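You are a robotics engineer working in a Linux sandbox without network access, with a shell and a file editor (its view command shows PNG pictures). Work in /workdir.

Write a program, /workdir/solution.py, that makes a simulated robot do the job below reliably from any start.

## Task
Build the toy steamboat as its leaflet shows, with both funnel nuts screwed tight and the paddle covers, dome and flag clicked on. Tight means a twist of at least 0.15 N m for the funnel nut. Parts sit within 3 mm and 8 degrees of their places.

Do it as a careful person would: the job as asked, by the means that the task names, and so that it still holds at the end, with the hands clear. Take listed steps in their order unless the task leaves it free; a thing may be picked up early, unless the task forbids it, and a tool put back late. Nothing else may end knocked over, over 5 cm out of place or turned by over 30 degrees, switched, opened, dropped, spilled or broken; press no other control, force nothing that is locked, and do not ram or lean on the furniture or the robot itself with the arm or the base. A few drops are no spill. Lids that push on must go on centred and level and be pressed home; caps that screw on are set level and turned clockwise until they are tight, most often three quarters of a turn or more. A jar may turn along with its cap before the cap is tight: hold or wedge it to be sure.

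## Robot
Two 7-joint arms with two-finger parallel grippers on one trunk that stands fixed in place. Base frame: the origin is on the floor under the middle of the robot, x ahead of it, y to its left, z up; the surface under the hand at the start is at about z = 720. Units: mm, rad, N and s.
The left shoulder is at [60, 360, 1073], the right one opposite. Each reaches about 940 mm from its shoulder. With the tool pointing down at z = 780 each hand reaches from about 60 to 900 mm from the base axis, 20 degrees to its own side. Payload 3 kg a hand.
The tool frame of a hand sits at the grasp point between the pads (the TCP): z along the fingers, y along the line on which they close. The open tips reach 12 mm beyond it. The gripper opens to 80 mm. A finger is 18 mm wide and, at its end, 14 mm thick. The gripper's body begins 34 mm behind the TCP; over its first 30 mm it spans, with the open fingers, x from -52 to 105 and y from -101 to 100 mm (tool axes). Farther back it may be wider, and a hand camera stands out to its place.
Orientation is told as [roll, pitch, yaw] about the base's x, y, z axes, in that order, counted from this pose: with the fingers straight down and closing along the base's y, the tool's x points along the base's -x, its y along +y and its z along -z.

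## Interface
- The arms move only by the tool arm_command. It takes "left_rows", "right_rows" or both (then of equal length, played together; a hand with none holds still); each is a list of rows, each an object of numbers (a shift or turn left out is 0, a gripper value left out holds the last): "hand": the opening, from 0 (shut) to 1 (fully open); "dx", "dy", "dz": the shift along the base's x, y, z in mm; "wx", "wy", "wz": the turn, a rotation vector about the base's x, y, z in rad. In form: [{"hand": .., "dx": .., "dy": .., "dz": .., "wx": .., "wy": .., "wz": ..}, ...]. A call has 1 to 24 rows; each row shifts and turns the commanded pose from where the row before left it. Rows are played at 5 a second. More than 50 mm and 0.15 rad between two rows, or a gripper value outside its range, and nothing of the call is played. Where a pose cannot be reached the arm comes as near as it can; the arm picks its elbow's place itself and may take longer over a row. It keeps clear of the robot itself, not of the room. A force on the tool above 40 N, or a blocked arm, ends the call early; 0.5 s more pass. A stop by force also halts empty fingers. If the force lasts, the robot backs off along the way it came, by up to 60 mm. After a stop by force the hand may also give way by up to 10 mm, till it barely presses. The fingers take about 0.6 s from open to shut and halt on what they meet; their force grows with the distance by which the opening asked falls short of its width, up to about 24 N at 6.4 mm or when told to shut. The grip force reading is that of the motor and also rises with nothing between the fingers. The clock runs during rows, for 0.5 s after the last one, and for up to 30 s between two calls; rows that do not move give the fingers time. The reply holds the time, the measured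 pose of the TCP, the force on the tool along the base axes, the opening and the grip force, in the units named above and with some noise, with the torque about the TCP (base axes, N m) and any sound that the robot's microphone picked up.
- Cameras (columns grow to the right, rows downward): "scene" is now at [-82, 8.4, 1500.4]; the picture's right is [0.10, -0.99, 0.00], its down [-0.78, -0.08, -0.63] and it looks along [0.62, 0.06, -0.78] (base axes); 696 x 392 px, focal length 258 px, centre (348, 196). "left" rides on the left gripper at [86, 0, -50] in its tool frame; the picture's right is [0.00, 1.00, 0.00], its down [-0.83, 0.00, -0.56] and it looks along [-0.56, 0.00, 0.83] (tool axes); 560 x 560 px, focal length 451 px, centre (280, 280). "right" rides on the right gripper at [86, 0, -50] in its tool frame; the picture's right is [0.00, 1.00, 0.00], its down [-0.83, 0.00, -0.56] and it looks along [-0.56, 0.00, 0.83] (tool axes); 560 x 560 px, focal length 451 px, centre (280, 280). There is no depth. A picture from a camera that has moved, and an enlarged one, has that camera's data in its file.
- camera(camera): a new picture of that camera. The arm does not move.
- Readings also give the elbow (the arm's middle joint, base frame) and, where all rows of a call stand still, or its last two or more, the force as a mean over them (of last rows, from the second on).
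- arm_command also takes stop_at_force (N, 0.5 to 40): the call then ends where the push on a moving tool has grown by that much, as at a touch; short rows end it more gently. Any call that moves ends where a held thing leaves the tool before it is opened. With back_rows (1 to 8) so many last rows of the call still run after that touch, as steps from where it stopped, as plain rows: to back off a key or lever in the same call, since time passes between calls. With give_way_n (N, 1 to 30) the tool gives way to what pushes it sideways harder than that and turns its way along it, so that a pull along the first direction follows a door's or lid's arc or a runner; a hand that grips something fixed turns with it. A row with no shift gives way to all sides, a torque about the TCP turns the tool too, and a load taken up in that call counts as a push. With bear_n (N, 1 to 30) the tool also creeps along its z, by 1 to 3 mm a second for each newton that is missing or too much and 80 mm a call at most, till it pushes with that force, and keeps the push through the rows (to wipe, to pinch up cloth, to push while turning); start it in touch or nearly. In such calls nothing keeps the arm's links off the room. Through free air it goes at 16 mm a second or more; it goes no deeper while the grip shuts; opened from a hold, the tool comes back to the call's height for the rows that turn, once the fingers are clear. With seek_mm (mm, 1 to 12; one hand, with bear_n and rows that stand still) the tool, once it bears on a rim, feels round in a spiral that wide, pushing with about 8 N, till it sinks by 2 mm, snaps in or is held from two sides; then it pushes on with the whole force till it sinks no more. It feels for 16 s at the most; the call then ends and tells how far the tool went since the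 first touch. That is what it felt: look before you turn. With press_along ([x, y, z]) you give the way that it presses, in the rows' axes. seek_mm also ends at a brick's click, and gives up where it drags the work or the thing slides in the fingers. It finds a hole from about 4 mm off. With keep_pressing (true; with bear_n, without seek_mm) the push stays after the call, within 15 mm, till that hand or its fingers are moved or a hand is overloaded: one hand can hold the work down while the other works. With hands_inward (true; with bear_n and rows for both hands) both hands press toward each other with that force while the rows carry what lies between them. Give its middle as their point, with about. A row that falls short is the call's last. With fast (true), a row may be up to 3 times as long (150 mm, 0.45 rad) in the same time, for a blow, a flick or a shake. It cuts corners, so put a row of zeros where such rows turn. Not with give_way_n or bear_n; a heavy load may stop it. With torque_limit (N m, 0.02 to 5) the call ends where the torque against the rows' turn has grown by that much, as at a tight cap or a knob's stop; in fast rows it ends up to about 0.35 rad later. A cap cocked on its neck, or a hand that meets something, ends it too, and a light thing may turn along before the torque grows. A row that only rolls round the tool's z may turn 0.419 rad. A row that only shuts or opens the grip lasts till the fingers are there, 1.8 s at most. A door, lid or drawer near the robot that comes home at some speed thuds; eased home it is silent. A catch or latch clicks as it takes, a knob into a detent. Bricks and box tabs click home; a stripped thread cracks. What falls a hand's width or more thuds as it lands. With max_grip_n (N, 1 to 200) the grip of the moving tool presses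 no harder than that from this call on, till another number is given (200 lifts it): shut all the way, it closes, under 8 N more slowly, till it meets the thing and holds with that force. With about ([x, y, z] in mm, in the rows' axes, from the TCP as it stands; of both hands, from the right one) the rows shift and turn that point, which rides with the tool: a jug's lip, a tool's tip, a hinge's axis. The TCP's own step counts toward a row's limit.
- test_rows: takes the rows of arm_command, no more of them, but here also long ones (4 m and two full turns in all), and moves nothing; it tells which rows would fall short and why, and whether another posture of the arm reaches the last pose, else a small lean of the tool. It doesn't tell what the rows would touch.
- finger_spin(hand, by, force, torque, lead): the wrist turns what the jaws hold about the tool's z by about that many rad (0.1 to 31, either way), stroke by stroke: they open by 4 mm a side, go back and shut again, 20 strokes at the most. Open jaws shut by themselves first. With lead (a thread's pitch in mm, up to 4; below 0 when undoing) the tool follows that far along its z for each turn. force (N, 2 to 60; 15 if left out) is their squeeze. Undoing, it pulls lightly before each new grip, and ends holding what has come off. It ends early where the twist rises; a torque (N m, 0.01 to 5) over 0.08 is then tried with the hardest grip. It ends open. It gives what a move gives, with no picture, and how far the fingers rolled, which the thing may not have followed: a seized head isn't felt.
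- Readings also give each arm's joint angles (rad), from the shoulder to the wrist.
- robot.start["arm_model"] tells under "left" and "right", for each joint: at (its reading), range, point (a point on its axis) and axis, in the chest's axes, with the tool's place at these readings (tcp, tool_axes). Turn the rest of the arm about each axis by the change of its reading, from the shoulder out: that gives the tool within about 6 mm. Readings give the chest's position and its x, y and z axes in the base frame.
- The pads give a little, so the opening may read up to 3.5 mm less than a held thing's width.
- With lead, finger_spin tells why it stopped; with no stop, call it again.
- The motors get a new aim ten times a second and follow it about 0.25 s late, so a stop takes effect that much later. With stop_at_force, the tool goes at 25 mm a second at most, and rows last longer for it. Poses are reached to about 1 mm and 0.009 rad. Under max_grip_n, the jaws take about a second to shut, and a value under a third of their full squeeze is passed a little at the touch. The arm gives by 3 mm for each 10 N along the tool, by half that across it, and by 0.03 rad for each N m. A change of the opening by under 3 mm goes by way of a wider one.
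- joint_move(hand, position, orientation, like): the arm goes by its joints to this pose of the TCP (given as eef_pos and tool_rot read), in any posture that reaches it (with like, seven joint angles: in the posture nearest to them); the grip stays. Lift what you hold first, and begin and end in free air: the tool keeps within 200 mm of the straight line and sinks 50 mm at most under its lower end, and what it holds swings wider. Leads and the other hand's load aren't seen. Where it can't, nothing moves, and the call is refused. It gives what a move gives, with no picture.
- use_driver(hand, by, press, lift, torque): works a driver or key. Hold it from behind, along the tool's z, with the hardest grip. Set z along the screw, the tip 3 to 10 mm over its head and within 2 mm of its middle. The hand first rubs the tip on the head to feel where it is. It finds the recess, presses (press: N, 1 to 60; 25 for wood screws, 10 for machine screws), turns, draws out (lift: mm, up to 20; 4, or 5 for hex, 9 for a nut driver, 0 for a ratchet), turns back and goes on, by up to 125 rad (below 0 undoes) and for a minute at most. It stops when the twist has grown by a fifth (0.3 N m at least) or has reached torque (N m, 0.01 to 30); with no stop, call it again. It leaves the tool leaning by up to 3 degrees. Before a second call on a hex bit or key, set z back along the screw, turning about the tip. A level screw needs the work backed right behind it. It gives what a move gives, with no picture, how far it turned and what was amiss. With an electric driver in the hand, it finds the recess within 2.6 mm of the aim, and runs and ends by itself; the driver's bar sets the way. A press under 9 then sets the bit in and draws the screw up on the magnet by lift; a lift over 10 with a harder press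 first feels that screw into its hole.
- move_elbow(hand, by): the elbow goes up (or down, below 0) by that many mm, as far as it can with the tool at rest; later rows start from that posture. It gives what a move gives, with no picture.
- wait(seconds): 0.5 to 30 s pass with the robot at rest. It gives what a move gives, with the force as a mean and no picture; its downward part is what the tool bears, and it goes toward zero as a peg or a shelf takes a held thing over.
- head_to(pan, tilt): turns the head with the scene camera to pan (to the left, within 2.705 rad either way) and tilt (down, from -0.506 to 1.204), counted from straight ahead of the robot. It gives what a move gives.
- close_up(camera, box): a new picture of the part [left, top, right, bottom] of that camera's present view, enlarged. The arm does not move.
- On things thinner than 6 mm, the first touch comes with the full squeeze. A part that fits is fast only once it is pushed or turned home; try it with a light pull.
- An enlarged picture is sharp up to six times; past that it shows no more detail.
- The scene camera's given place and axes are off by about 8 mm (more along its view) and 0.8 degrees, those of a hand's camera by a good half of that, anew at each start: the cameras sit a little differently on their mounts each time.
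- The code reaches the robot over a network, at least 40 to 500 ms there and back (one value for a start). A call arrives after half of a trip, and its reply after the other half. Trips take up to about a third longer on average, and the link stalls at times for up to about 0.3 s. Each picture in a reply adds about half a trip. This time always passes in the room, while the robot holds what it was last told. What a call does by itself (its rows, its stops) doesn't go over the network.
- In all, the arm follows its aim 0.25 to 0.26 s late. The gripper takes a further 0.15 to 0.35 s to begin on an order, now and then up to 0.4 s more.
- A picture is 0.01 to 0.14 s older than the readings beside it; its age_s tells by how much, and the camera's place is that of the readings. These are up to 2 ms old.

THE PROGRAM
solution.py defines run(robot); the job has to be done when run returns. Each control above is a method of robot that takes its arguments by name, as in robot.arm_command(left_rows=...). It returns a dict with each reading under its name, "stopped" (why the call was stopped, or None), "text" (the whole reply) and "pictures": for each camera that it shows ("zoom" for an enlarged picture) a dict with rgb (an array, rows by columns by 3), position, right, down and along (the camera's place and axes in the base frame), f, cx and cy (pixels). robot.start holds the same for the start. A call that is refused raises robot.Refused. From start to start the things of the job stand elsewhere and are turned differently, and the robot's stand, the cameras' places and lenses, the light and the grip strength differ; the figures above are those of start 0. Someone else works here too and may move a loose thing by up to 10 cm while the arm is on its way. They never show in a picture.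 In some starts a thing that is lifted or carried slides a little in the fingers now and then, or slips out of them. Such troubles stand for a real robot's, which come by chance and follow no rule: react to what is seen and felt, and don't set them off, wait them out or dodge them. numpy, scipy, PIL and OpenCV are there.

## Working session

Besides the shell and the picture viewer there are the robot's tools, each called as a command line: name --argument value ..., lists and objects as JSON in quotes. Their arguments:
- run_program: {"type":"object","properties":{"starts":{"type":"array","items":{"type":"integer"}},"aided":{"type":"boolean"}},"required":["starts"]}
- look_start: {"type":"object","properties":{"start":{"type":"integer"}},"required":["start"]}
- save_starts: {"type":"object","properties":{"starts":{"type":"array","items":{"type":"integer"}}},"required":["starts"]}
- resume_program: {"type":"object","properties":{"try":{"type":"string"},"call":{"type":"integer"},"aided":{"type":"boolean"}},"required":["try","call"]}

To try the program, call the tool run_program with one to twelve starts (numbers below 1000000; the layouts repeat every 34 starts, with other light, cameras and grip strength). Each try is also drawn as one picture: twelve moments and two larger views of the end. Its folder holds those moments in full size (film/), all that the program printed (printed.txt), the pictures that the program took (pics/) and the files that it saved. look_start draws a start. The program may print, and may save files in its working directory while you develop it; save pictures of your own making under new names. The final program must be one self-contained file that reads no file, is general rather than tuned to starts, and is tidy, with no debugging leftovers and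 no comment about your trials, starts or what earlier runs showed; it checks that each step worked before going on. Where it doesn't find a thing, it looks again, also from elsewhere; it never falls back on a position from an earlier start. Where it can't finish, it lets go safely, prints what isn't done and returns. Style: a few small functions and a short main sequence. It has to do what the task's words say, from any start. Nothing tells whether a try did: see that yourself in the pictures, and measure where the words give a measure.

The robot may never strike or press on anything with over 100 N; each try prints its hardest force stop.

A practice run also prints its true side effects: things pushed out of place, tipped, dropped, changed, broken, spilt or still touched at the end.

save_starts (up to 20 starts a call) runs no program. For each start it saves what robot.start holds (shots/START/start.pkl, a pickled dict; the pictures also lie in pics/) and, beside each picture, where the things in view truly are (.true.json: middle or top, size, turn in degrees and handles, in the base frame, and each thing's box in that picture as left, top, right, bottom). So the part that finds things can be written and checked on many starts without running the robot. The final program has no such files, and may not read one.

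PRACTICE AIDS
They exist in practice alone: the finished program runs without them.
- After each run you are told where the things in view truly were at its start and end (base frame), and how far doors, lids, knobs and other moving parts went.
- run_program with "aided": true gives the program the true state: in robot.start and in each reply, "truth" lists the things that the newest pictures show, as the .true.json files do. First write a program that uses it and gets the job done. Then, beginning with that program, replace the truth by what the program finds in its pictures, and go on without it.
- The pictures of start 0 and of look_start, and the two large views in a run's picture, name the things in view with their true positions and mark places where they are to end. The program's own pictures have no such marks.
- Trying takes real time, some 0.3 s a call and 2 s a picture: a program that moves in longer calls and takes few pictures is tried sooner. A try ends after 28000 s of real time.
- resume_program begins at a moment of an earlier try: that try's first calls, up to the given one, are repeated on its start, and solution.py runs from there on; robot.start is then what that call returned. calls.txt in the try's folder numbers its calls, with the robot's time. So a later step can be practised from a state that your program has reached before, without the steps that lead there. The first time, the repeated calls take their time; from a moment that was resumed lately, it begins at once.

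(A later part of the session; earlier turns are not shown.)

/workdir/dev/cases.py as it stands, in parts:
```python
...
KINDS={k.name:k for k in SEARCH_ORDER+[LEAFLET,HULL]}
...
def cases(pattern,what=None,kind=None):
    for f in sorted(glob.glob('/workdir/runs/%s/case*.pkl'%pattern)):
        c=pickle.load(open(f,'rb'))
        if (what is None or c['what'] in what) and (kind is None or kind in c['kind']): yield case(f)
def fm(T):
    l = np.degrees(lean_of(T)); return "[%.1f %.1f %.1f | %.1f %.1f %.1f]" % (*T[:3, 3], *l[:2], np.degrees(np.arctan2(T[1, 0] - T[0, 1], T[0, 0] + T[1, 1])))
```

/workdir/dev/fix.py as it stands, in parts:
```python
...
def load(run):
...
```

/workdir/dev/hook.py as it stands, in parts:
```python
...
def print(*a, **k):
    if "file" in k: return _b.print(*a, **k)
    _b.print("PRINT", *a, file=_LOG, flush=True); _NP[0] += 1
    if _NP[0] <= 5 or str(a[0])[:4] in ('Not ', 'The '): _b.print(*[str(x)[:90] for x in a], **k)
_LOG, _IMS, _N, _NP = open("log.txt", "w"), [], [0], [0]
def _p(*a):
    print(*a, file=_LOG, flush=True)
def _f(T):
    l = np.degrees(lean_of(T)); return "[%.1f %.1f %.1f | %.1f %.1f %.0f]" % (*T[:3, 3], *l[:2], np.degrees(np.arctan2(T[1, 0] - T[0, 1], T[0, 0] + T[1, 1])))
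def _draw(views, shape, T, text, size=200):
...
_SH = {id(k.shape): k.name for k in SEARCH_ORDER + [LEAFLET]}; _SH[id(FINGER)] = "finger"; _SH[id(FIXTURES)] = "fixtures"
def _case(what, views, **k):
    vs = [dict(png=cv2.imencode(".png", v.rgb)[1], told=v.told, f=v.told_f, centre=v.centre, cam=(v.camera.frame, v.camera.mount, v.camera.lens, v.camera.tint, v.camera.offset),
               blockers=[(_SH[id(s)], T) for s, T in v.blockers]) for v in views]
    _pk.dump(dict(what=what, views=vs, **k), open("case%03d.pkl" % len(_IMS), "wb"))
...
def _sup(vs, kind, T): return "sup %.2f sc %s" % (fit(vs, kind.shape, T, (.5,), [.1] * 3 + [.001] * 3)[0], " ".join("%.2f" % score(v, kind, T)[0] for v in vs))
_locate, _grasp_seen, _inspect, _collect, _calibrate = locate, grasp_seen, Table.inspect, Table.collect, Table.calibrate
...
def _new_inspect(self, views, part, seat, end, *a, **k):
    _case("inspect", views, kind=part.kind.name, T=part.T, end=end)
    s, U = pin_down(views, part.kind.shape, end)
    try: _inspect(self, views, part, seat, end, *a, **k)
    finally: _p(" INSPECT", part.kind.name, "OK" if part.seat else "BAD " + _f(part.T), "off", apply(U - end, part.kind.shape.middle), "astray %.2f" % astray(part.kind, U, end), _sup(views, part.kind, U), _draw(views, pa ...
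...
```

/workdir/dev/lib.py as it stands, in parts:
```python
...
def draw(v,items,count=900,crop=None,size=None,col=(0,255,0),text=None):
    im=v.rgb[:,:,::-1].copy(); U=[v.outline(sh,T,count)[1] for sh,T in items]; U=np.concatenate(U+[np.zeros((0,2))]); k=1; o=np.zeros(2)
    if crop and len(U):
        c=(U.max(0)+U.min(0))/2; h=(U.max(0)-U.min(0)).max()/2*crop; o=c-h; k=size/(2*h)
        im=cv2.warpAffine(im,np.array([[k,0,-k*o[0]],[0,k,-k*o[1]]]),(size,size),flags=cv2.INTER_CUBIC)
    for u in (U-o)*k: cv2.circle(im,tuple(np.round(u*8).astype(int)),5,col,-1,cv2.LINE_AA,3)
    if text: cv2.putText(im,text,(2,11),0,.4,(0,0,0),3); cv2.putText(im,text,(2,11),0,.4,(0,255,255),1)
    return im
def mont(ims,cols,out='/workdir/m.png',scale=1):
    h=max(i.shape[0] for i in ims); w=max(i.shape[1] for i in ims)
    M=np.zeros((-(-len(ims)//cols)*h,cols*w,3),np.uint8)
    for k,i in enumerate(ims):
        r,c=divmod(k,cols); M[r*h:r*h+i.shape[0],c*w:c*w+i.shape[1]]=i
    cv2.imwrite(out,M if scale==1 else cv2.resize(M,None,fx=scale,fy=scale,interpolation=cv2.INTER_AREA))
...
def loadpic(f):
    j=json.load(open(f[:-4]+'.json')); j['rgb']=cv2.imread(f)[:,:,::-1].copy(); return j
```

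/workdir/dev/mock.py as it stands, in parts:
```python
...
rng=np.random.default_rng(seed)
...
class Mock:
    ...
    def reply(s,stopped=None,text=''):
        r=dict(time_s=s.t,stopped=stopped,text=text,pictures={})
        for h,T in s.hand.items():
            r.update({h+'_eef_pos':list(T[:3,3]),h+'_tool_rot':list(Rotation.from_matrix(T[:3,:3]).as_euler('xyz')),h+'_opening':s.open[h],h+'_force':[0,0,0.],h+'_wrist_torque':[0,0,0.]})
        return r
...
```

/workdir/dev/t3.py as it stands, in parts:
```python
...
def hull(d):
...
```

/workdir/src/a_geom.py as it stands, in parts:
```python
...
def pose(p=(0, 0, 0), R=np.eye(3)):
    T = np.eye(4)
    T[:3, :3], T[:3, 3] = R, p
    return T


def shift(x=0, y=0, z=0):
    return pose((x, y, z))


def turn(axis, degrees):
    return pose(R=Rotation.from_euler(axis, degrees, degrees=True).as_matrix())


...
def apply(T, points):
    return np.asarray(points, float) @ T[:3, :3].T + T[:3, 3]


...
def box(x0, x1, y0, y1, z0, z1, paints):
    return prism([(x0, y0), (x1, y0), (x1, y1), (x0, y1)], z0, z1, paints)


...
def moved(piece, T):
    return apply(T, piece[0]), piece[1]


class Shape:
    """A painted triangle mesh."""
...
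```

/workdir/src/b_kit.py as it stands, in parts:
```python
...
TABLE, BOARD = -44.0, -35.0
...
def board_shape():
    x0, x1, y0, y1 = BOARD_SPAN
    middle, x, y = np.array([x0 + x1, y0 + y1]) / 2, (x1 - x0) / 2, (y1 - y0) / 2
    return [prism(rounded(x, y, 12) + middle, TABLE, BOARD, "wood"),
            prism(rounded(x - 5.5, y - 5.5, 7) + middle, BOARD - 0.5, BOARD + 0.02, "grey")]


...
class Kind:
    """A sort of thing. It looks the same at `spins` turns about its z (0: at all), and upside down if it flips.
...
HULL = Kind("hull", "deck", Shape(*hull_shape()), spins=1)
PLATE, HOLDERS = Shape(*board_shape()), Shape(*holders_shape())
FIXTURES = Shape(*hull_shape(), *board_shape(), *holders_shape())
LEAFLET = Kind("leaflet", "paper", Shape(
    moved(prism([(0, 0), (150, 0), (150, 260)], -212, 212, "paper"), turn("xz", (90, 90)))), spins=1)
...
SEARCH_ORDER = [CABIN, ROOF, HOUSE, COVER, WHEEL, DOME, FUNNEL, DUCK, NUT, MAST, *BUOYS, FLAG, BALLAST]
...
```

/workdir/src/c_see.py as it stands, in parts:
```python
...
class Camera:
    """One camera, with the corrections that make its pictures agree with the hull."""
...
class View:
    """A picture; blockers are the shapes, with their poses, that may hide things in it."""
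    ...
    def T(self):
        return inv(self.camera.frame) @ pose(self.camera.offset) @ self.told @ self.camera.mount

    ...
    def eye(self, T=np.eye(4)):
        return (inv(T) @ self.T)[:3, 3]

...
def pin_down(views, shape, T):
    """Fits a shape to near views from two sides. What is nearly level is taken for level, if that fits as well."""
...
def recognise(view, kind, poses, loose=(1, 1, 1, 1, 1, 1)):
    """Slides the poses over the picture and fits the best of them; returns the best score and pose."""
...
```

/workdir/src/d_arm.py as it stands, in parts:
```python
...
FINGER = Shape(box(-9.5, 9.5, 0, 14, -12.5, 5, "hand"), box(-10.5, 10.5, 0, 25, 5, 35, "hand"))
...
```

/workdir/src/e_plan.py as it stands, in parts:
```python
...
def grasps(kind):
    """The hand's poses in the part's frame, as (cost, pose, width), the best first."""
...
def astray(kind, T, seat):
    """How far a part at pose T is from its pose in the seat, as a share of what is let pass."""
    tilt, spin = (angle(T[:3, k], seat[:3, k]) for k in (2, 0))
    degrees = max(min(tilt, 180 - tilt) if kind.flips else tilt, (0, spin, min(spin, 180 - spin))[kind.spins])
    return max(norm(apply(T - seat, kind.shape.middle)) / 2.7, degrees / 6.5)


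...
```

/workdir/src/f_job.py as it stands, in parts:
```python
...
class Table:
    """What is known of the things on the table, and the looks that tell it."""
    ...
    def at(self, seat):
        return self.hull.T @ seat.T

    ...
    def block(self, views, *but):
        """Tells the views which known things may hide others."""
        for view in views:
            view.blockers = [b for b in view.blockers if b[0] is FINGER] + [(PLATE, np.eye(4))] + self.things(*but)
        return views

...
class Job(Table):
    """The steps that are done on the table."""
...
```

```bash
cd /workdir; cat dev/hook.py dev/cases.py dev/mock.py dev/lib.py dev/ov.sh
```

```text
# ================================================================ DEV HOOK (not part of the final program)
import pickle as _pk, time as _tm, traceback as _tb, os as _os, sys as _sy
np.set_printoptions(suppress=True, precision=1, linewidth=200)
import builtins as _b
def print(*a, **k):
    if "file" in k: return _b.print(*a, **k)
    _b.print("PRINT", *a, file=_LOG, flush=True); _NP[0] += 1
    if _NP[0] <= 5 or str(a[0])[:4] in ('Not ', 'The '): _b.print(*[str(x)[:90] for x in a], **k)
_LOG, _IMS, _N, _NP = open("log.txt", "w"), [], [0], [0]
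def _p(*a):
    print(*a, file=_LOG, flush=True)
def _f(T):
    l = np.degrees(lean_of(T)); return "[%.1f %.1f %.1f | %.1f %.1f %.0f]" % (*T[:3, 3], *l[:2], np.degrees(np.arctan2(T[1, 0] - T[0, 1], T[0, 0] + T[1, 1])))
def _draw(views, shape, T, text, size=200):
    ims = []
    for v in views:
        im = np.ascontiguousarray(v.rgb[:, :, ::-1]); U = v.outline(shape, T, 120)[1]
        C = v.pixel(apply(T, shape.corners)); c = (C.max(0) + C.min(0)) / 2; h = min((C.max(0) - C.min(0)).max() * .7, 330); o = c - h; k = size / (2 * h)
        im = cv2.warpAffine(im, np.array([[k, 0, -k * o[0]], [0, k, -k * o[1]]]), (size, size), flags=cv2.INTER_AREA)
        for u in (U - o) * k: cv2.circle(im, tuple(np.round(u * 8).astype(int)), 5, (0, 255, 0), -1, cv2.LINE_AA, 3)
        t = "%d %s" % (len(_IMS), text)
        cv2.putText(im, t, (2, 12), 0, .42, (0, 0, 0), 3); cv2.putText(im, t, (2, 12), 0, .42, (0, 255, 255), 1); ims.append(im)
    _IMS.append(0); cv2.imwrite("o%03d.jpg" % (len(_IMS) - 1), np.hstack(ims)); return "img %d" % (len(_IMS) - 1)
_SH = {id(k.shape): k.name for k in SEARCH_ORDER + [LEAFLET]}; _SH[id(FINGER)] = "finger"; _SH[id(FIXTURES)] = "fixtures"
def _case(what, views, **k):
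    vs = [dict(png=cv2.imencode(".png", v.rgb)[1], told=v.told, f=v.told_f, centre=v.centre, cam=(v.camera.frame, v.camera.mount, v.camera.lens, v.camera.tint, v.camera.offset),
               blockers=[(_SH[id(s)], T) for s, T in v.blockers]) for v in views]
    _pk.dump(dict(what=what, views=vs, **k), open("case%03d.pkl" % len(_IMS), "wb"))
class _Spy:
    def __init__(s, robot): s.r = robot; s.start = robot.start; s.Refused = robot.Refused; s.job = None
    def __getattr__(s, name):
        def call(**kw):
            r = getattr(s.r, name)(**kw); _N[0] += 1
            if name in ("camera", "close_up", "head_to"):
                if r.get("heard"): _p("   HEARD", r["heard"])
                return r
            if name == "test_rows":
                for k in r:
                    if "fall short" in k: _p("   #%d test_rows" % _N[0], k, str(r[k])[:140])
                return r
            side = kw.get("hand") or ("left" if "left_rows" in kw else "right")
            arm = [a for a in s.job.arms if a.side == side][0]; T = inv(arm.camera.frame) @ hand_pose(r, side)
            opts = " ".join("%s=%s" % (k[:4], v) for k, v in kw.items() if not k.endswith("_rows") and k not in ("hand", "press_along"))
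            extra = {k: v for k, v in r.items() if "mean force" not in k and k not in s.start and k not in ("pictures", "truth") and "joints allow" not in k and "arm_model" != k and not k.startswith("stopped")}
            held = " part " + _f(T @ inv(s.job.grasp)) if s.job.held else " " + _f(T)
            st = (r["stopped"] or "").replace("the force on the tool changed by as much as was asked; the commanded pose now lies on the row's line, as far along as the tool got", "TOUCH").replace("stopped in row", "row")
            _p("   #%d %.0fs %s %s%s F%s o%.1f" % (_N[0], r["time_s"], side[0], name if name != "arm_command" else len(kw[side + "_rows"]), held, np.array(r[side + "_force"]) @ arm.camera.frame[:3, :3], r[side + "_opening"]),
               opts, st[:140], extra or "")
            return r
        return call
def _sup(vs, kind, T): return "sup %.2f sc %s" % (fit(vs, kind.shape, T, (.5,), [.1] * 3 + [.001] * 3)[0], " ".join("%.2f" % score(v, kind, T)[0] for v in vs))
_locate, _grasp_seen, _inspect, _collect, _calibrate = locate, grasp_seen, Table.inspect, Table.collect, Table.calibrate
def locate(views, kind, T):
    U = _locate(views, kind, T); _case("locate", views, kind=kind.name, T=T, out=U); V = T if U is None else U
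    _p(" refit", kind.name, "LOST" if U is None else "", _f(V), "moved", norm(apply(T - V, kind.shape.middle)).round(1), _sup(views, kind, V), _draw(views, kind.shape, V, "see " + kind.name)); return U
def grasp_seen(view, kind, hand, grasp):
    g = _grasp_seen(view, kind, hand, grasp); T = hand @ inv(g); _case("grasp", [view], kind=kind.name, hand=hand, grasp=grasp, out=g)
    _p(" in hand", kind.name, "slip", _f(inv(g) @ grasp), _sup([view], kind, T), _draw([view], kind.shape, T, "held")); return g
def _new_inspect(self, views, part, seat, end, *a, **k):
    _case("inspect", views, kind=part.kind.name, T=part.T, end=end)
    s, U = pin_down(views, part.kind.shape, end)
    try: _inspect(self, views, part, seat, end, *a, **k)
    finally: _p(" INSPECT", part.kind.name, "OK" if part.seat else "BAD " + _f(part.T), "off", apply(U - end, part.kind.shape.middle), "astray %.2f" % astray(part.kind, U, end), _sup(views, part.kind, U), _draw(views, part.kind.shape, U if part.seat else part.T, "set"))
def _new_collect(self, views):
    _collect(self, views)
    _p("survey:", "; ".join("%s %d %d t%d" % (p.kind.name.split()[-1] if "buoy" not in p.kind.name else p.kind.name[:6], *p.middle[:2], angle(p.T[:3, 2], UP)) for p in self.parts if not p.seat), "MISSING", [k.name for k in SEARCH_ORDER if self.missing(k)])
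def _new_calibrate(self, arm):
    _calibrate(self, arm); c = arm.camera; _p("calib", arm.side, "%.2f" % arm.sight, _f(c.frame), step_of(c.mount)[:3], "%.4f" % c.lens, c.tint.round(2).tolist())
Table.inspect, Table.collect, Table.calibrate = _new_inspect, _new_collect, _new_calibrate
def _state(job):
    cam = lambda c: (c.frame, c.mount, c.lens, c.tint, c.offset)
    return dict(head=cam(job.head), arms=[(cam(a.camera), a.sight) for a in job.arms], leaflet=job.leaflet, busy=job.busy and job.busy.side,
                parts=[(p.kind.name, p.T, p.seat and SEATS.index(p.seat)) for p in job.parts])
def _load(job, st):
    job.head.frame, job.head.mount, job.head.lens, job.head.tint, job.head.offset = st["head"]
    for a, (c, q) in zip(job.arms, st["arms"]):
        a.camera.frame, a.camera.mount, a.camera.lens, a.camera.tint, a.camera.offset = c; a.sight = q
        if a.side == st["busy"]: job.busy = a
    job.leaflet = st["leaflet"]
    job.parts = [Part([k for k in SEARCH_ORDER if k.name == n][0], T, None if s is None or s is False else SEATS[s]) for n, T, s in st["parts"]]
_init, _place, _run = Job.__init__, Job.place, run
def _new_init(self, robot):
    _init(self, robot); robot.job = self
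def _new_place(self, seat):
    k = SEATS.index(seat)
    if k < _FROM or k >= _TO: return True
    _p("== seat", k, seat.kind.name, "after call", _N[0], "cpu %.0f" % _tm.process_time()); _pk.dump(_state(self), open("state%02d.pkl" % k, "wb"))
    ok = _place(self, seat)
    if not ok: _p("FAILED seat", k); _b.print("FAILED", k); _FAILED.append(k)
    return ok or len(_FAILED) < 3
_FAILED, _review = [], Job.review
Job.review = lambda self: True if _FAILED or _FROM or _TO < 19 else _review(self)
Job.__init__, Job.place = _new_init, _new_place
def run(robot):
    global _FROM, _TO
    _FROM, _TO = globals().get("_SPANS", {}).get(robot.start["right_eef_pos"][0], (_FROM, _TO))
    if _STATE:
        import base64
        Table.find_hull = lambda self: _load(self, _pk.loads(base64.b64decode(_STATE)))
        Table.calibrate = lambda self, arm: None
        real = Table.survey
        def once(self): Table.survey = real
        Table.survey = once
    try:
        _run(_Spy(robot))
    except Exception:
        _p(_tb.format_exc()); _b.print(_tb.format_exc()[-150:])
    _p("end cpu %.0f" % _tm.process_time())
exec(open('/workdir/dev/lib.py').read())
KINDS={k.name:k for k in SEARCH_ORDER+[LEAFLET,HULL]}
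def case(f):
    c=pickle.load(open(f,'rb')); vs=[]
    for d in c['views']:
        v=View.__new__(View); cam=Camera(None,'x',None); cam.frame,cam.mount,cam.lens,cam.tint,cam.offset=d['cam']
        v.camera,v.told,v.told_f,v.centre=cam,d['told'],d['f'],d['centre']; v.rgb=cv2.imdecode(d['png'],1); v.size=np.array(v.rgb.shape[1::-1]); v.maps={}
        v.blockers=[]
        for n,T in d['blockers']:
            if n=='fixtures': v.blockers+=[(HULL.shape,T),(globals().get('BASE') or Shape(*board_shape()),T)]
            else: v.blockers.append((FINGER if n=='finger' else BASE if n=='board' else KINDS[n].shape,T))
        vs.append(v)
    c['views']=vs; c['kind']=KINDS[c['kind']]; c['n']=int(f[-7:-4]); c['run']=f.split('/')[-2]; return c
def cases(pattern,what=None,kind=None):
    for f in sorted(glob.glob('/workdir/runs/%s/case*.pkl'%pattern)):
        c=pickle.load(open(f,'rb'))
        if (what is None or c['what'] in what) and (kind is None or kind in c['kind']): yield case(f)
def fm(T):
    l = np.degrees(lean_of(T)); return "[%.1f %.1f %.1f | %.1f %.1f %.1f]" % (*T[:3, 3], *l[:2], np.degrees(np.arctan2(T[1, 0] - T[0, 1], T[0, 0] + T[1, 1])))
"""Offline smoke test: python dev/mock.py [seed] [first last] ; runs solution.py (dev build) on a crude kinematic world in /tmp/mock."""
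import os,sys,pickle,time,glob
os.environ['OMP_NUM_THREADS']='1'
seed=int(sys.argv[1]) if len(sys.argv)>1 else 0
os.makedirs('/tmp/mock%d'%seed,exist_ok=True); os.chdir('/tmp/mock%d'%seed); [os.remove(f) for f in glob.glob('*')]
exec(open('/workdir/solution.py').read())
if len(sys.argv)>3: _FROM,_TO=int(sys.argv[2]),int(sys.argv[3])
TROUBLE=os.environ.get('TROUBLE','')
rng=np.random.default_rng(seed)
COL=dict(yellow=(225,170,40),orange=(225,110,35),brown=(105,62,36),red=(180,45,45),green=(30,100,50),blue=(60,100,180),teal=(70,135,170),purple=(115,60,150),black=(35,35,35),white=(235,233,228),paper=(220,218,210),steel=(190,190,190),deck=(225,195,145),wood=(180,135,85),grey=(135,135,135),hand=(50,45,45))
F=shift(628,95.5,764.4)@turn('z',-90); CAM=CAMERA_IN_HAND@turn('x',180)@turn('z',-90)
KINDS={k.name:k for k in SEARCH_ORDER}
TAB=Shape(box(-520,560,-290,380,TABLE-5,TABLE,'wood'))
class Mock:
    class Refused(Exception): pass
    def __init__(s):
        s.parts=[[KINDS[n],T] for n,T in pickle.load(open('/workdir/dev/parts0.pkl','rb'))]
        for p in s.parts:
            if p[0] is WHEEL: p[1]=min(WHEEL.homes,key=lambda h:norm((h-p[1])[:3,3]))
            elif p[0] is COVER and p[1][0,3]>-260: p[1]=shift(-190,-20,BOARD)
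            elif p[0] is NUT and p[1][2,2]<.95: p[1]=shift(160,-130,BOARD)
            elif p[0] is BUOYS[1]: p[1]=shift(437,-186,TABLE)
            if 'lie' in TROUBLE and p[0] in (BALLAST,FUNNEL,HOUSE,DUCK,FLAG): p[1]=s.lay(p[0],p[1][:2,3]+[0,30*(p[1][1,3]<-240)])
        s.hand={'left':shift(592,315,981),'right':shift(521,-120,1013)}; s.open={'left':80,'right':80}; s.held={}; s.t=0; s.fast=set()
        st=pickle.load(open('/workdir/shots/0/start.pkl','rb')); s.start=s.reply()
        s.head=pose((-82,0,1500),np.array([[0,-1,0],[-np.sin(.8),0,-np.cos(.8)],[np.cos(.8),0,-np.sin(.8)]]).T)
    def lay(s,k,xy):
        R=turn('zxz',(rng.choice([90,270]) if k.spins else 0,90,rng.uniform(0,360))); c=apply(R,k.shape.corners); m=apply(R,k.shape.middle)
        return shift(xy[0]-m[0],xy[1]-m[1],floor_under(np.array([[*xy,0]]))[0]-c[:,2].min())@R
    def reply(s,stopped=None,text=''):
        r=dict(time_s=s.t,stopped=stopped,text=text,pictures={})
        for h,T in s.hand.items():
            r.update({h+'_eef_pos':list(T[:3,3]),h+'_tool_rot':list(Rotation.from_matrix(T[:3,:3]).as_euler('xyz')),h+'_opening':s.open[h],h+'_force':[0,0,0.],h+'_wrist_torque':[0,0,0.]})
        return r
    def head_to(s,pan,tilt): return s.reply()
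    def wait(s,seconds): return s.reply()
    def test_rows(s,**k): return dict(text='',stopped=None,pictures={})
    def seat(s,p):
        c=[q for q in SEATS if q.kind is p[0] and norm((q.T-p[1])[:2,3])<2.5 or q.kind is p[0] and norm((apply(q.T,q.kind.shape.middle)-apply(p[1],q.kind.shape.middle))[:2])<2.5]
        return c[0] if c else None
    def over(s,p):
        q=s.seat(p); c=apply(p[1],p[0].shape.corners)
        if q: return c[:,2].min()-apply(q.T,p[0].shape.corners)[:,2].min()
        return c[:,2].min()-floor_under(c.mean(0)[None])[0] if p[0] is not WHEEL else 9
    def jaws(s,h,o):
        H=inv(F)@s.hand[h]
        if h in s.held:
            if o<s.open[h]+1: return
            p=s.held.pop(h)[0]; p[1]=shift(z=-s.over(p))@p[1]
        if o<s.open[h]:
            for p in s.parts:
                c=apply(inv(H)@p[1],p[0].shape.cloud); c=c[(abs(c[:,0])<9)&(c[:,2]>-12)&(c[:,2]<6)&(abs(c[:,1])<s.open[h]/2+.5)]
                if len(c) and np.ptp(c[:,1])>o:
                    G=shift(y=-(c[:,1].max()+c[:,1].min())/2)@inv(H)@p[1]; s.held[h]=[p,G]; p[1]=H@G; o=np.ptp(c[:,1])-.3; break
        s.open[h]=o
    def arm_command(s,left_rows=None,right_rows=None,**o):
        h='left' if left_rows else 'right'; rows=left_rows or right_rows; assert 0<len(rows)<=24; s.t+=.5; text=''
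        for r in rows:
            d=np.array([r.get(k,0) for k in('dx','dy','dz','wx','wy','wz')]); assert norm(d[:3])<=50 and norm(d[3:])<=.15,r; s.t+=.2
            T=s.hand[h]; s.hand[h]=pose(T[:3,3]+d[:3],nudge(d)[:3,:3]@T[:3,:3])
            if 'hand' in r: assert 0<=r['hand']<=1; s.jaws(h,r['hand']*80)
            if h in s.held:
                p,G=s.held[h]
                if 'slide' in TROUBLE and norm(d[:2])>15 and rng.random()<.06: G=s.held[h][1]=shift(z=-rng.uniform(0,3))@turn('y',rng.normal(0,6))@G; _p('MOCK slide')
                p[1]=inv(F)@s.hand[h]@G
                if 'drop' in TROUBLE and norm(d[:2])>15 and rng.random()<.04 and p[0] not in (WHEEL,COVER,ROOF,CABIN) and p[1][1,3]<-110:
                    s.held.pop(h); s.open[h]=0; p[1]=s.lay(p[0],p[1][:2,3]) if p[0].shape.corners[:,2].max()>20 else shift(*p[1][:2,3],floor_under(p[1][None,:3,3])[0]); _p('MOCK drop'); return s.reply('the held thing left the tool')
                q=s.seat(p); stop=0
                if q and q.fastening=='screw' and id(p) not in s.fast: stop=6
                if d[2]<0 and s.over(p)<stop:
                    s.hand[h]=shift(z=stop-s.over(p))@s.hand[h]; p[1]=inv(F)@s.hand[h]@G
                    return dict(s.reply('force'),**({'heard':'snap'} if q and q.fastening=='click' and o.get('stop_at_force',0)>10 else {}))
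            elif 'move' in TROUBLE and norm(d[:2])>15 and rng.random()<.01:
                p=[p for p in s.parts if not s.seat(p) and not p[0].homes]
                if p: p=p[rng.integers(len(p))]; U=shift(*rng.normal(0,40,2))@p[1]
                if p and U[1,3]>-260 and U[1,3]<-110 and all(norm((U-q[1])[:2,3])>70 for q in s.parts if q is not p): p[1]=U; p[1]=shift(z=-s.over(p))@U; _p('MOCK move',p[0].name)
        return s.reply(text=text)
    def finger_spin(s,hand,**o):
        if hand in s.held:
            p=s.held[hand][0]; s.hand[hand]=shift(z=-s.over(p))@s.hand[hand]; s.jaws(hand,s.open[hand]+8)
        return s.reply('the twist at the wrist rose to the torque asked for')
    def render(s,name,box=None):
        T,f,c,size=(s.head,258,np.array([348,196.]),np.array([696,392])) if name=='scene' else (s.hand[name]@CAM,451,np.array([280,280.]),np.array([560,560]))
        if box:
            assert 0<=box[0]<box[2]<=size[0] and 0<=box[1]<box[3]<=size[1]
            k=700/max(box[2]-box[0],box[3]-box[1]); f*=k; c=(c-box[:2])*k; size=np.round(np.subtract(box[2:],box[:2])*k).astype(int)
        E=inv(F)@T; items=[(TAB,np.eye(4)),(FIXTURES,np.eye(4)),(LEAFLET.shape,shift(-13,136,TABLE))]+[(k.shape,U) for k,U in s.parts]
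        if name!='scene': items+=[(FINGER,inv(F)@s.hand[name]@turn('z',a)@shift(y=s.open[name]/2)) for a in(0,180)]
        W,H=size*2; im=np.full((H,W,3),170,np.uint8); Z=np.zeros((H,W),np.float32)
        for sh,U in items:
            m=sh.facing((inv(U)@E)[:3,3]); Q=apply(inv(E)@U,sh.faces[m]); N=sh.normals[m]@U[:3,:3].T
            for q,n,pt in zip(Q,N,sh.paints[m]):
                nn=np.cross(q[1]-q[0],q[2]-q[0]); nn/=nn@q[0]
                if q[:,2].min()<8:
                    out=[]
                    for a,b in zip(q,np.roll(q,-1,0)):
                        if a[2]>=8: out.append(a)
                        if (a[2]>=8)!=(b[2]>=8): out.append(a+(b-a)*(8-a[2])/(b[2]-a[2]))
                    if len(out)<3: continue
                    q=np.array(out)
                u=(q[:,:2]/q[:,2:]*f+c)*2-.5; lo=np.maximum(np.floor(u.min(0)),0).astype(int); hi=np.minimum(np.ceil(u.max(0))+1,[W,H]).astype(int)
                if (hi<=lo).any(): continue
                x,y=np.arange(lo[0],hi[0],dtype=np.float32)[None],np.arange(lo[1],hi[1],dtype=np.float32)[:,None]
                mask=np.ones((len(y),x.shape[1]),bool)
                for a,b in zip(u,np.roll(u,-1,0)): mask&=np.float32(b[0]-a[0])*(y-np.float32(a[1]))<=np.float32(b[1]-a[1])*(x-np.float32(a[0]))+1e-3
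                z=np.float32(nn[0]/f)*((x+.5)/2-np.float32(c[0]))+np.float32(nn[1]/f)*((y+.5)/2-np.float32(c[1]))+np.float32(nn[2]); Zs=Z[lo[1]:hi[1],lo[0]:hi[0]]
                mask&=z>Zs; Zs[mask]=z[mask]; im[lo[1]:hi[1],lo[0]:hi[0]][mask]=np.array(COL[pt])*(.72+.28*n[2]+.08*n[0])
        rgb=cv2.resize(im,tuple(size),interpolation=cv2.INTER_AREA)
        return dict(rgb=rgb,position=T[:3,3]+(name!='scene')*np.array([1,.5,-1]),right=T[:3,0],down=T[:3,1],along=T[:3,2],f=f,cx=c[0],cy=c[1])
    def camera(s,camera): return dict(pictures={camera:s.render(camera)})
    def close_up(s,camera,box): return dict(pictures={'zoom':s.render(camera,box)})
m=Mock(); t=time.time(); run(m)
print('mock: %.0fs real, %.0fs sim; not seated:'%(time.time()-t,m.t),[p[0].name for p in m.parts if not m.seat(p) or abs(m.over(p))>1])
import glob,pickle,sys,json,time
exec(''.join(open(f).read() for f in sorted(glob.glob('/workdir/src/*.py'))))
np.set_printoptions(suppress=True,precision=2,linewidth=200)
def draw(v,items,count=900,crop=None,size=None,col=(0,255,0),text=None):
    im=v.rgb[:,:,::-1].copy(); U=[v.outline(sh,T,count)[1] for sh,T in items]; U=np.concatenate(U+[np.zeros((0,2))]); k=1; o=np.zeros(2)
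    if crop and len(U):
        c=(U.max(0)+U.min(0))/2; h=(U.max(0)-U.min(0)).max()/2*crop; o=c-h; k=size/(2*h)
        im=cv2.warpAffine(im,np.array([[k,0,-k*o[0]],[0,k,-k*o[1]]]),(size,size),flags=cv2.INTER_CUBIC)
    for u in (U-o)*k: cv2.circle(im,tuple(np.round(u*8).astype(int)),5,col,-1,cv2.LINE_AA,3)
    if text: cv2.putText(im,text,(2,11),0,.4,(0,0,0),3); cv2.putText(im,text,(2,11),0,.4,(0,255,255),1)
    return im
def mont(ims,cols,out='/workdir/m.png',scale=1):
    h=max(i.shape[0] for i in ims); w=max(i.shape[1] for i in ims)
    M=np.zeros((-(-len(ims)//cols)*h,cols*w,3),np.uint8)
    for k,i in enumerate(ims):
        r,c=divmod(k,cols); M[r*h:r*h+i.shape[0],c*w:c*w+i.shape[1]]=i
    cv2.imwrite(out,M if scale==1 else cv2.resize(M,None,fx=scale,fy=scale,interpolation=cv2.INTER_AREA))
RUNS=sorted(glob.glob('/workdir/runs/010_*'))+sorted(glob.glob('/workdir/runs/008_*'))
I4=np.eye(4)
def gfit(build,x,views,reaches=(3,1.5,.8,.5),count=500):
    x=np.array(x,float)
    for reach in reaches:
        sh,T=build(x); rows=[]; P=[build(x+e*1e-2) for e in np.eye(len(x))]
        for v in views:
            pts,uv,ac=v.outline(sh,T,count)
            if len(pts)<5: continue
            a,b=sh.ends[:,0],sh.ends[:,1]; w=b-a
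            t=np.clip(((pts[:,None]-a)*w).sum(2)/(w*w).sum(1),0,1); d=norm(a+t[...,None]*w-pts[:,None],axis=2); k=d.argmin(1); t=t[np.arange(len(k)),k][:,None]
            base=v.pixel(apply(T,a[k]+t*w[k]))
            J=np.stack([((v.pixel(apply(T2,s2.ends[k,0]*(1-t)+t*s2.ends[k,1]))-base)*ac).sum(1)/1e-2 for s2,T2 in P],1)
            rows.append(v.evidence(J,apply(T,pts),uv,ac,reach))
        st,q=align(rows,reach,np.zeros(len(x)),np.full(len(x),10.)); x+=st
    return x,q
def scene(run,tags=('tile',)):
    L=pickle.load(open(run+'/log.pkl','rb')); cam=Camera(None,'scene',None)
    cam.frame,cam.mount,cam.lens,cam.tint=pickle.load(open('/tmp/scenecal.pkl','rb'))[run]
    return cam,[View(cam,l['pic']) for l in L[:-1] if l['tag'] in tags],L[-1]
def loadpic(f):
    j=json.load(open(f[:-4]+'.json')); j['rgb']=cv2.imread(f)[:,:,::-1].copy(); return j
#!/bin/bash
# ov.sh RUN n n n ... -> m.png of overlays
cd /workdir; python - "$@" <<'P'
import sys,cv2,numpy as np,os
d=sys.argv[1] if os.path.isdir(sys.argv[1]) else 'runs/'+sys.argv[1]
ims=[]
for n in sys.argv[2:]:
    i=cv2.imread('%s/o%03d.jpg'%(d,int(n)))
    if i is not None: ims+=[i[:,k:k+200] for k in range(0,i.shape[1],200)]
c=min(6,len(ims)); h,w=200,200
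M=np.zeros((-(-len(ims)//c)*h,c*w,3),np.uint8)
for k,i in enumerate(ims): M[k//c*h:k//c*h+h,k%c*w:k%c*w+w]=i
cv2.imwrite('m.png',M)
P
```

```bash
cd /workdir; python - <<'P'
s=open('dev/hook.py').read()
s=s.replace('''_SH = {id(k.shape): k.name for k in SEARCH_ORDER + [LEAFLET]}; _SH[id(FINGER)] = "finger"; _SH[id(FIXTURES)] = "fixtures"''',
'''_SH = {id(k.shape): k.name for k in SEARCH_ORDER + [LEAFLET, HULL]}; _SH[id(FINGER)] = "finger"; _SH[id(PLATE)] = "plate"; _SH[id(HOLDERS)] = "holders"''')
s=s.replace('''for k, v in kw.items() if not k.endswith("_rows") and k not in ("hand", "press_along"))''','''for k, v in kw.items() if not k.endswith("_rows") and k not in ("hand", "press_along", "position", "orientation", "like"))
            if name == "joint_move" or name == "arm_command" and len(kw[side + "_rows"]) > 6: opts += " q" + str(np.array(r[side + "_joint angles"]))''')
s=s.replace('''def _new_inspect(self, views, part, seat, end, *a, **k):
    _case("inspect", views, kind=part.kind.name, T=part.T, end=end)
    s, U = pin_down(views, part.kind.shape, end)
    try: _inspect(self, views, part, seat, end, *a, **k)
    finally: _p(" INSPECT", part.kind.name, "OK" if part.seat else "BAD " + _f(part.T), "off", apply(U - end, part.kind.shape.middle), "astray %.2f" % astray(part.kind, U, end), _sup(views, part.kind, U), _draw(views, part.kind.shape, U if part.seat else part.T, "set"))
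''','''def _new_inspect(self, views, part, seat):
    T0 = part.T
    try: _inspect(self, views, part, seat)
    finally:
        end = self.at(seat); self.block(views, part); _case("inspect", views, kind=part.kind.name, T=T0, end=end)
        s, U = pin_down(views, part.kind.shape, end)
        _p(" INSPECT", part.kind.name, "OK" if part.seat else "BAD " + _f(part.T), "off", apply(U - end, part.kind.shape.middle), "astray %.2f" % astray(part.kind, U, end), _sup(views, part.kind, U), _draw(views, part.kind.shape, U if part.seat else part.T, "set"))
_follow, _plan = Table.follow_hull, Job.plan
def _new_follow(self, views):
    _follow(self, views); T = self.hull.T; _p(" hull %.1f %.1f %.1f %.2f" % (*T[:3, 3], np.degrees(np.arctan2(T[1, 0], T[0, 0]))))
def _new_plan(self, part, seat, *gone):
    t = _tm.process_time(); p = _plan(self, part, seat, *gone)
    _p(" plan", part.kind.name, "seat" if seat else "aside", [g.kind.name for g in gone] or "", "%s take %s put %s w%.0f" % (p.arm.side, _f(p.take), _f(p.put), p.width) if p else "NONE", "%.1fs" % (_tm.process_time() - t)); return p
Table.follow_hull, Job.plan = _new_follow, _new_plan
''')
s=s.replace('''leaflet=job.leaflet, busy''','''leaflet=job.leaflet, hull=job.hull.T, busy''')
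s=s.replace('''    job.leaflet = st["leaflet"]
''','''    job.leaflet = st["leaflet"]; job.hull.T = st.get("hull", np.eye(4))
''')
s=s.replace('''    _collect(self, views)
''','''    _collect(self, views); _case("collect", views, kind="hull"); _IMS.append(0)
''')
s=s.replace('''_p("survey:", "; "''','''_p("survey %d:" % (len(_IMS) - 1), "; "''')
s=s.replace('''    _calibrate(self, arm); c = arm.camera; _p("calib",''','''    _calibrate(self, arm); c = arm.camera; _p("leaflet", _f(self.leaflet), "calib",''')
open('dev/hook.py','w').write(s)

s=open('dev/cases.py').read()
s=s.replace('''            if n=='fixtures': v.blockers+=[(HULL.shape,T),(globals().get('BASE') or Shape(*board_shape()),T)]
            else: v.blockers.append((FINGER if n=='finger' else BASE if n=='board' else KINDS[n].shape,T))''','''            if n=='fixtures': v.blockers+=[(HULL.shape,T),(PLATE,T),(HOLDERS,T)]
            else: v.blockers.append((dict(finger=FINGER,plate=PLATE,holders=HOLDERS).get(n) or KINDS[n].shape,T))''')
open('dev/cases.py','w').write(s)

s=open('dev/mock.py').read()
s=s.replace("h+'_wrist_torque':[0,0,0.]})","h+'_wrist_torque':[0,0,0.],h+'_joint angles':[0,0,rng.choice([0,1.]),0,0,0,0.]})")
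s=s.replace("    def finger_spin(s","""    def joint_move(s,hand,position,orientation,like):
        s.hand[hand]=pose(position,Rotation.from_euler('xyz',orientation).as_matrix()); s.t+=3
        if hand in s.held: p,G=s.held[hand]; p[1]=inv(F)@s.hand[hand]@G
        return s.reply()
    def finger_spin(s""")
open('dev/mock.py','w').write(s)
P
cat > /tmp/t1.py <<'P'
exec(open('/workdir/dev/cases.py').read())
print(LEAFLET.shape.corners)
print(LEAFLET.shape.normals.round(2)[::2], len(LEAFLET.shape.cloud))
for k in SEARCH_ORDER: print(k.name, len(grasps(k)))
P
OMP_NUM_THREADS=1 python /tmp/t1.py; grep -n "LEAFLET" -A3 /tmp/src_v2/b_kit.py | head -20
```

```text
[[-212.      0.     -0.  ]
 [-212.    100.     86.67]
 [-212.    150.     -0.  ]
 [-212.    150.    260.  ]
 [ 212.     -0.      0.  ]
 [ 212.    100.     86.67]
 [ 212.    150.      0.  ]
 [ 212.    150.    260.  ]]
[[-1.    0.   -0.  ]
 [-1.    0.   -0.  ]
 [ 0.    1.    0.  ]
 [ 0.    0.   -1.  ]
 [-0.   -0.87  0.5 ]
 [ 1.   -0.    0.  ]] 14285
cabin 80
roof 9
wheelhouse 57
paddle cover 65
paddle wheel 24
dome 19
funnel 39
duck 220
funnel nut 13
mast 51
orange lifebuoy 13
white lifebuoy 13
purple lifebuoy 13
flag 250
ballast 26
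82:LEAFLET = Kind("leaflet", "paper", Shape(moved(box(-212, 212, 0, 2, 0, 300, "paper"), turn("x", -30))), spins=1)
83-CABIN = Kind("cabin", "white", slab_shape(50, 26, 2, 27.5, "white"), pinches(52, 22, 14, 25) +
84-             [(shift(x, 0, 23), 52) for x in (-15, 15, -30, 30)], spins=2)
85-ROOF = Kind("roof", "blue", slab_shape(53.75, 27.85, 5.7, 7.8, "blue"), pinches(55.7, 5.2), spins=2, flips=True,
```

```bash
cd /workdir; ls runs | tail -30; ls runs/017_start0/pics | head -20; ls runs/017_start0 | head; grep -n "leaflet" /tmp/src_v2/f_job.py; df -h /workdir | tail -1
```

```text
010_start42
010_start43
010_start45
011_start0
012_start0
012_start1
012_start2
012_start3
013_start0
013_start1
013_start2
013_start3
013_start4
013_start5
013_start7
014_start1
014_start2
014_start3
014_start4
014_start5
014_start7
015_start7
016_start7
017_start0
017_start14
017_start19
017_start3
017_start4
017_start6
018_start4
000_left.json
000_left.png
000_right.json
000_right.png
000_scene.json
000_scene.png
005_scene.json
005_scene.png
006_zoom.json
006_zoom.png
007_zoom.json
007_zoom.png
008_scene.json
008_scene.png
009_zoom.json
009_zoom.png
010_zoom.json
010_zoom.png
011_zoom.json
011_zoom.png
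calls.txt
case000.pkl
case001.pkl
case002.pkl
case003.pkl
case004.pkl
case005.pkl
case006.pkl
case007.pkl
case008.pkl
21:        self.parts, self.leaflet = [], None
28:        return [(LEAFLET.shape, self.leaflet)] + [(p.kind.shape, p.T) for p in self.parts if p is not but]
87:        self.leaflet = recognise(view, LEAFLET, stands, (2, 2, 0.01, 0.01, 0.01, 1))[1]
88:        self.leaflet[1, 3] = max(self.leaflet[1, 3], 122)  # It stands clear of the board.
/dev/vda        252G  2.9G   79G   4% /
```

```bash
cd /workdir; cat > /tmp/t2.py <<'P'
exec(open('/workdir/dev/cases.py').read())
OLD=Kind("leaflet", "paper", Shape(moved(box(-212, 212, 0, 2, 0, 300, "paper"), turn("x", -30))), spins=1)
ims=[]
for run in sorted(glob.glob('/workdir/runs/017_*')):
    st=pickle.load(open(run+'/state00.pkl','rb')); cam=Camera(None,'scene',None); cam.frame,cam.mount,cam.lens,cam.tint,cam.offset=st['head']
    v=View(cam,loadpic(run+'/pics/007_zoom.png'))
    stands = [shift(x, 150, TABLE) @ turn("z", a) for a in range(-28, 29, 4) for x in (-40, 80)]
    s,T=recognise(v,LEAFLET,stands,(2, 2, 0.01, 0.01, 0.01, 1)); s0,T0=recognise(v,OLD,stands,(2, 2, 0.01, 0.01, 0.01, 1))
    print(run[-12:],'%.2f'%s,fm(T),'%.2f'%s0,fm(T0))
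    ims.append(draw(v,[(LEAFLET.shape,T)]))
mont(ims,2,scale=.8)
P
OMP_NUM_THREADS=1 python /tmp/t2.py
```

```text
s/017_start0 0.40 [-14.0 143.7 -43.9 | 0.0 0.1 -0.7] 0.41 [-13.8 143.7 -43.8 | 0.0 0.1 -0.5]
/017_start14 0.37 [-23.6 142.7 -44.0 | -0.0 -0.0 2.8] 0.36 [-23.6 142.6 -44.0 | 0.0 -0.0 2.8]
/017_start19 0.33 [104.4 179.3 -43.9 | 0.0 -0.1 11.3] 0.32 [104.6 180.4 -43.8 | 0.0 -0.2 11.4]
s/017_start3 0.32 [16.4 175.8 -44.0 | -0.0 -0.0 -12.8] 0.34 [16.5 175.7 -44.0 | 0.0 -0.0 -12.7]
s/017_start4 0.29 [104.7 143.3 -44.0 | 0.0 -0.0 1.6] 0.27 [104.7 143.2 -44.0 | 0.0 -0.0 1.6]
s/017_start6 0.51 [-87.1 147.5 -43.9 | -0.0 0.1 -1.8] 0.50 [-88.1 149.3 -43.9 | 0.0 0.1 -2.2]
```

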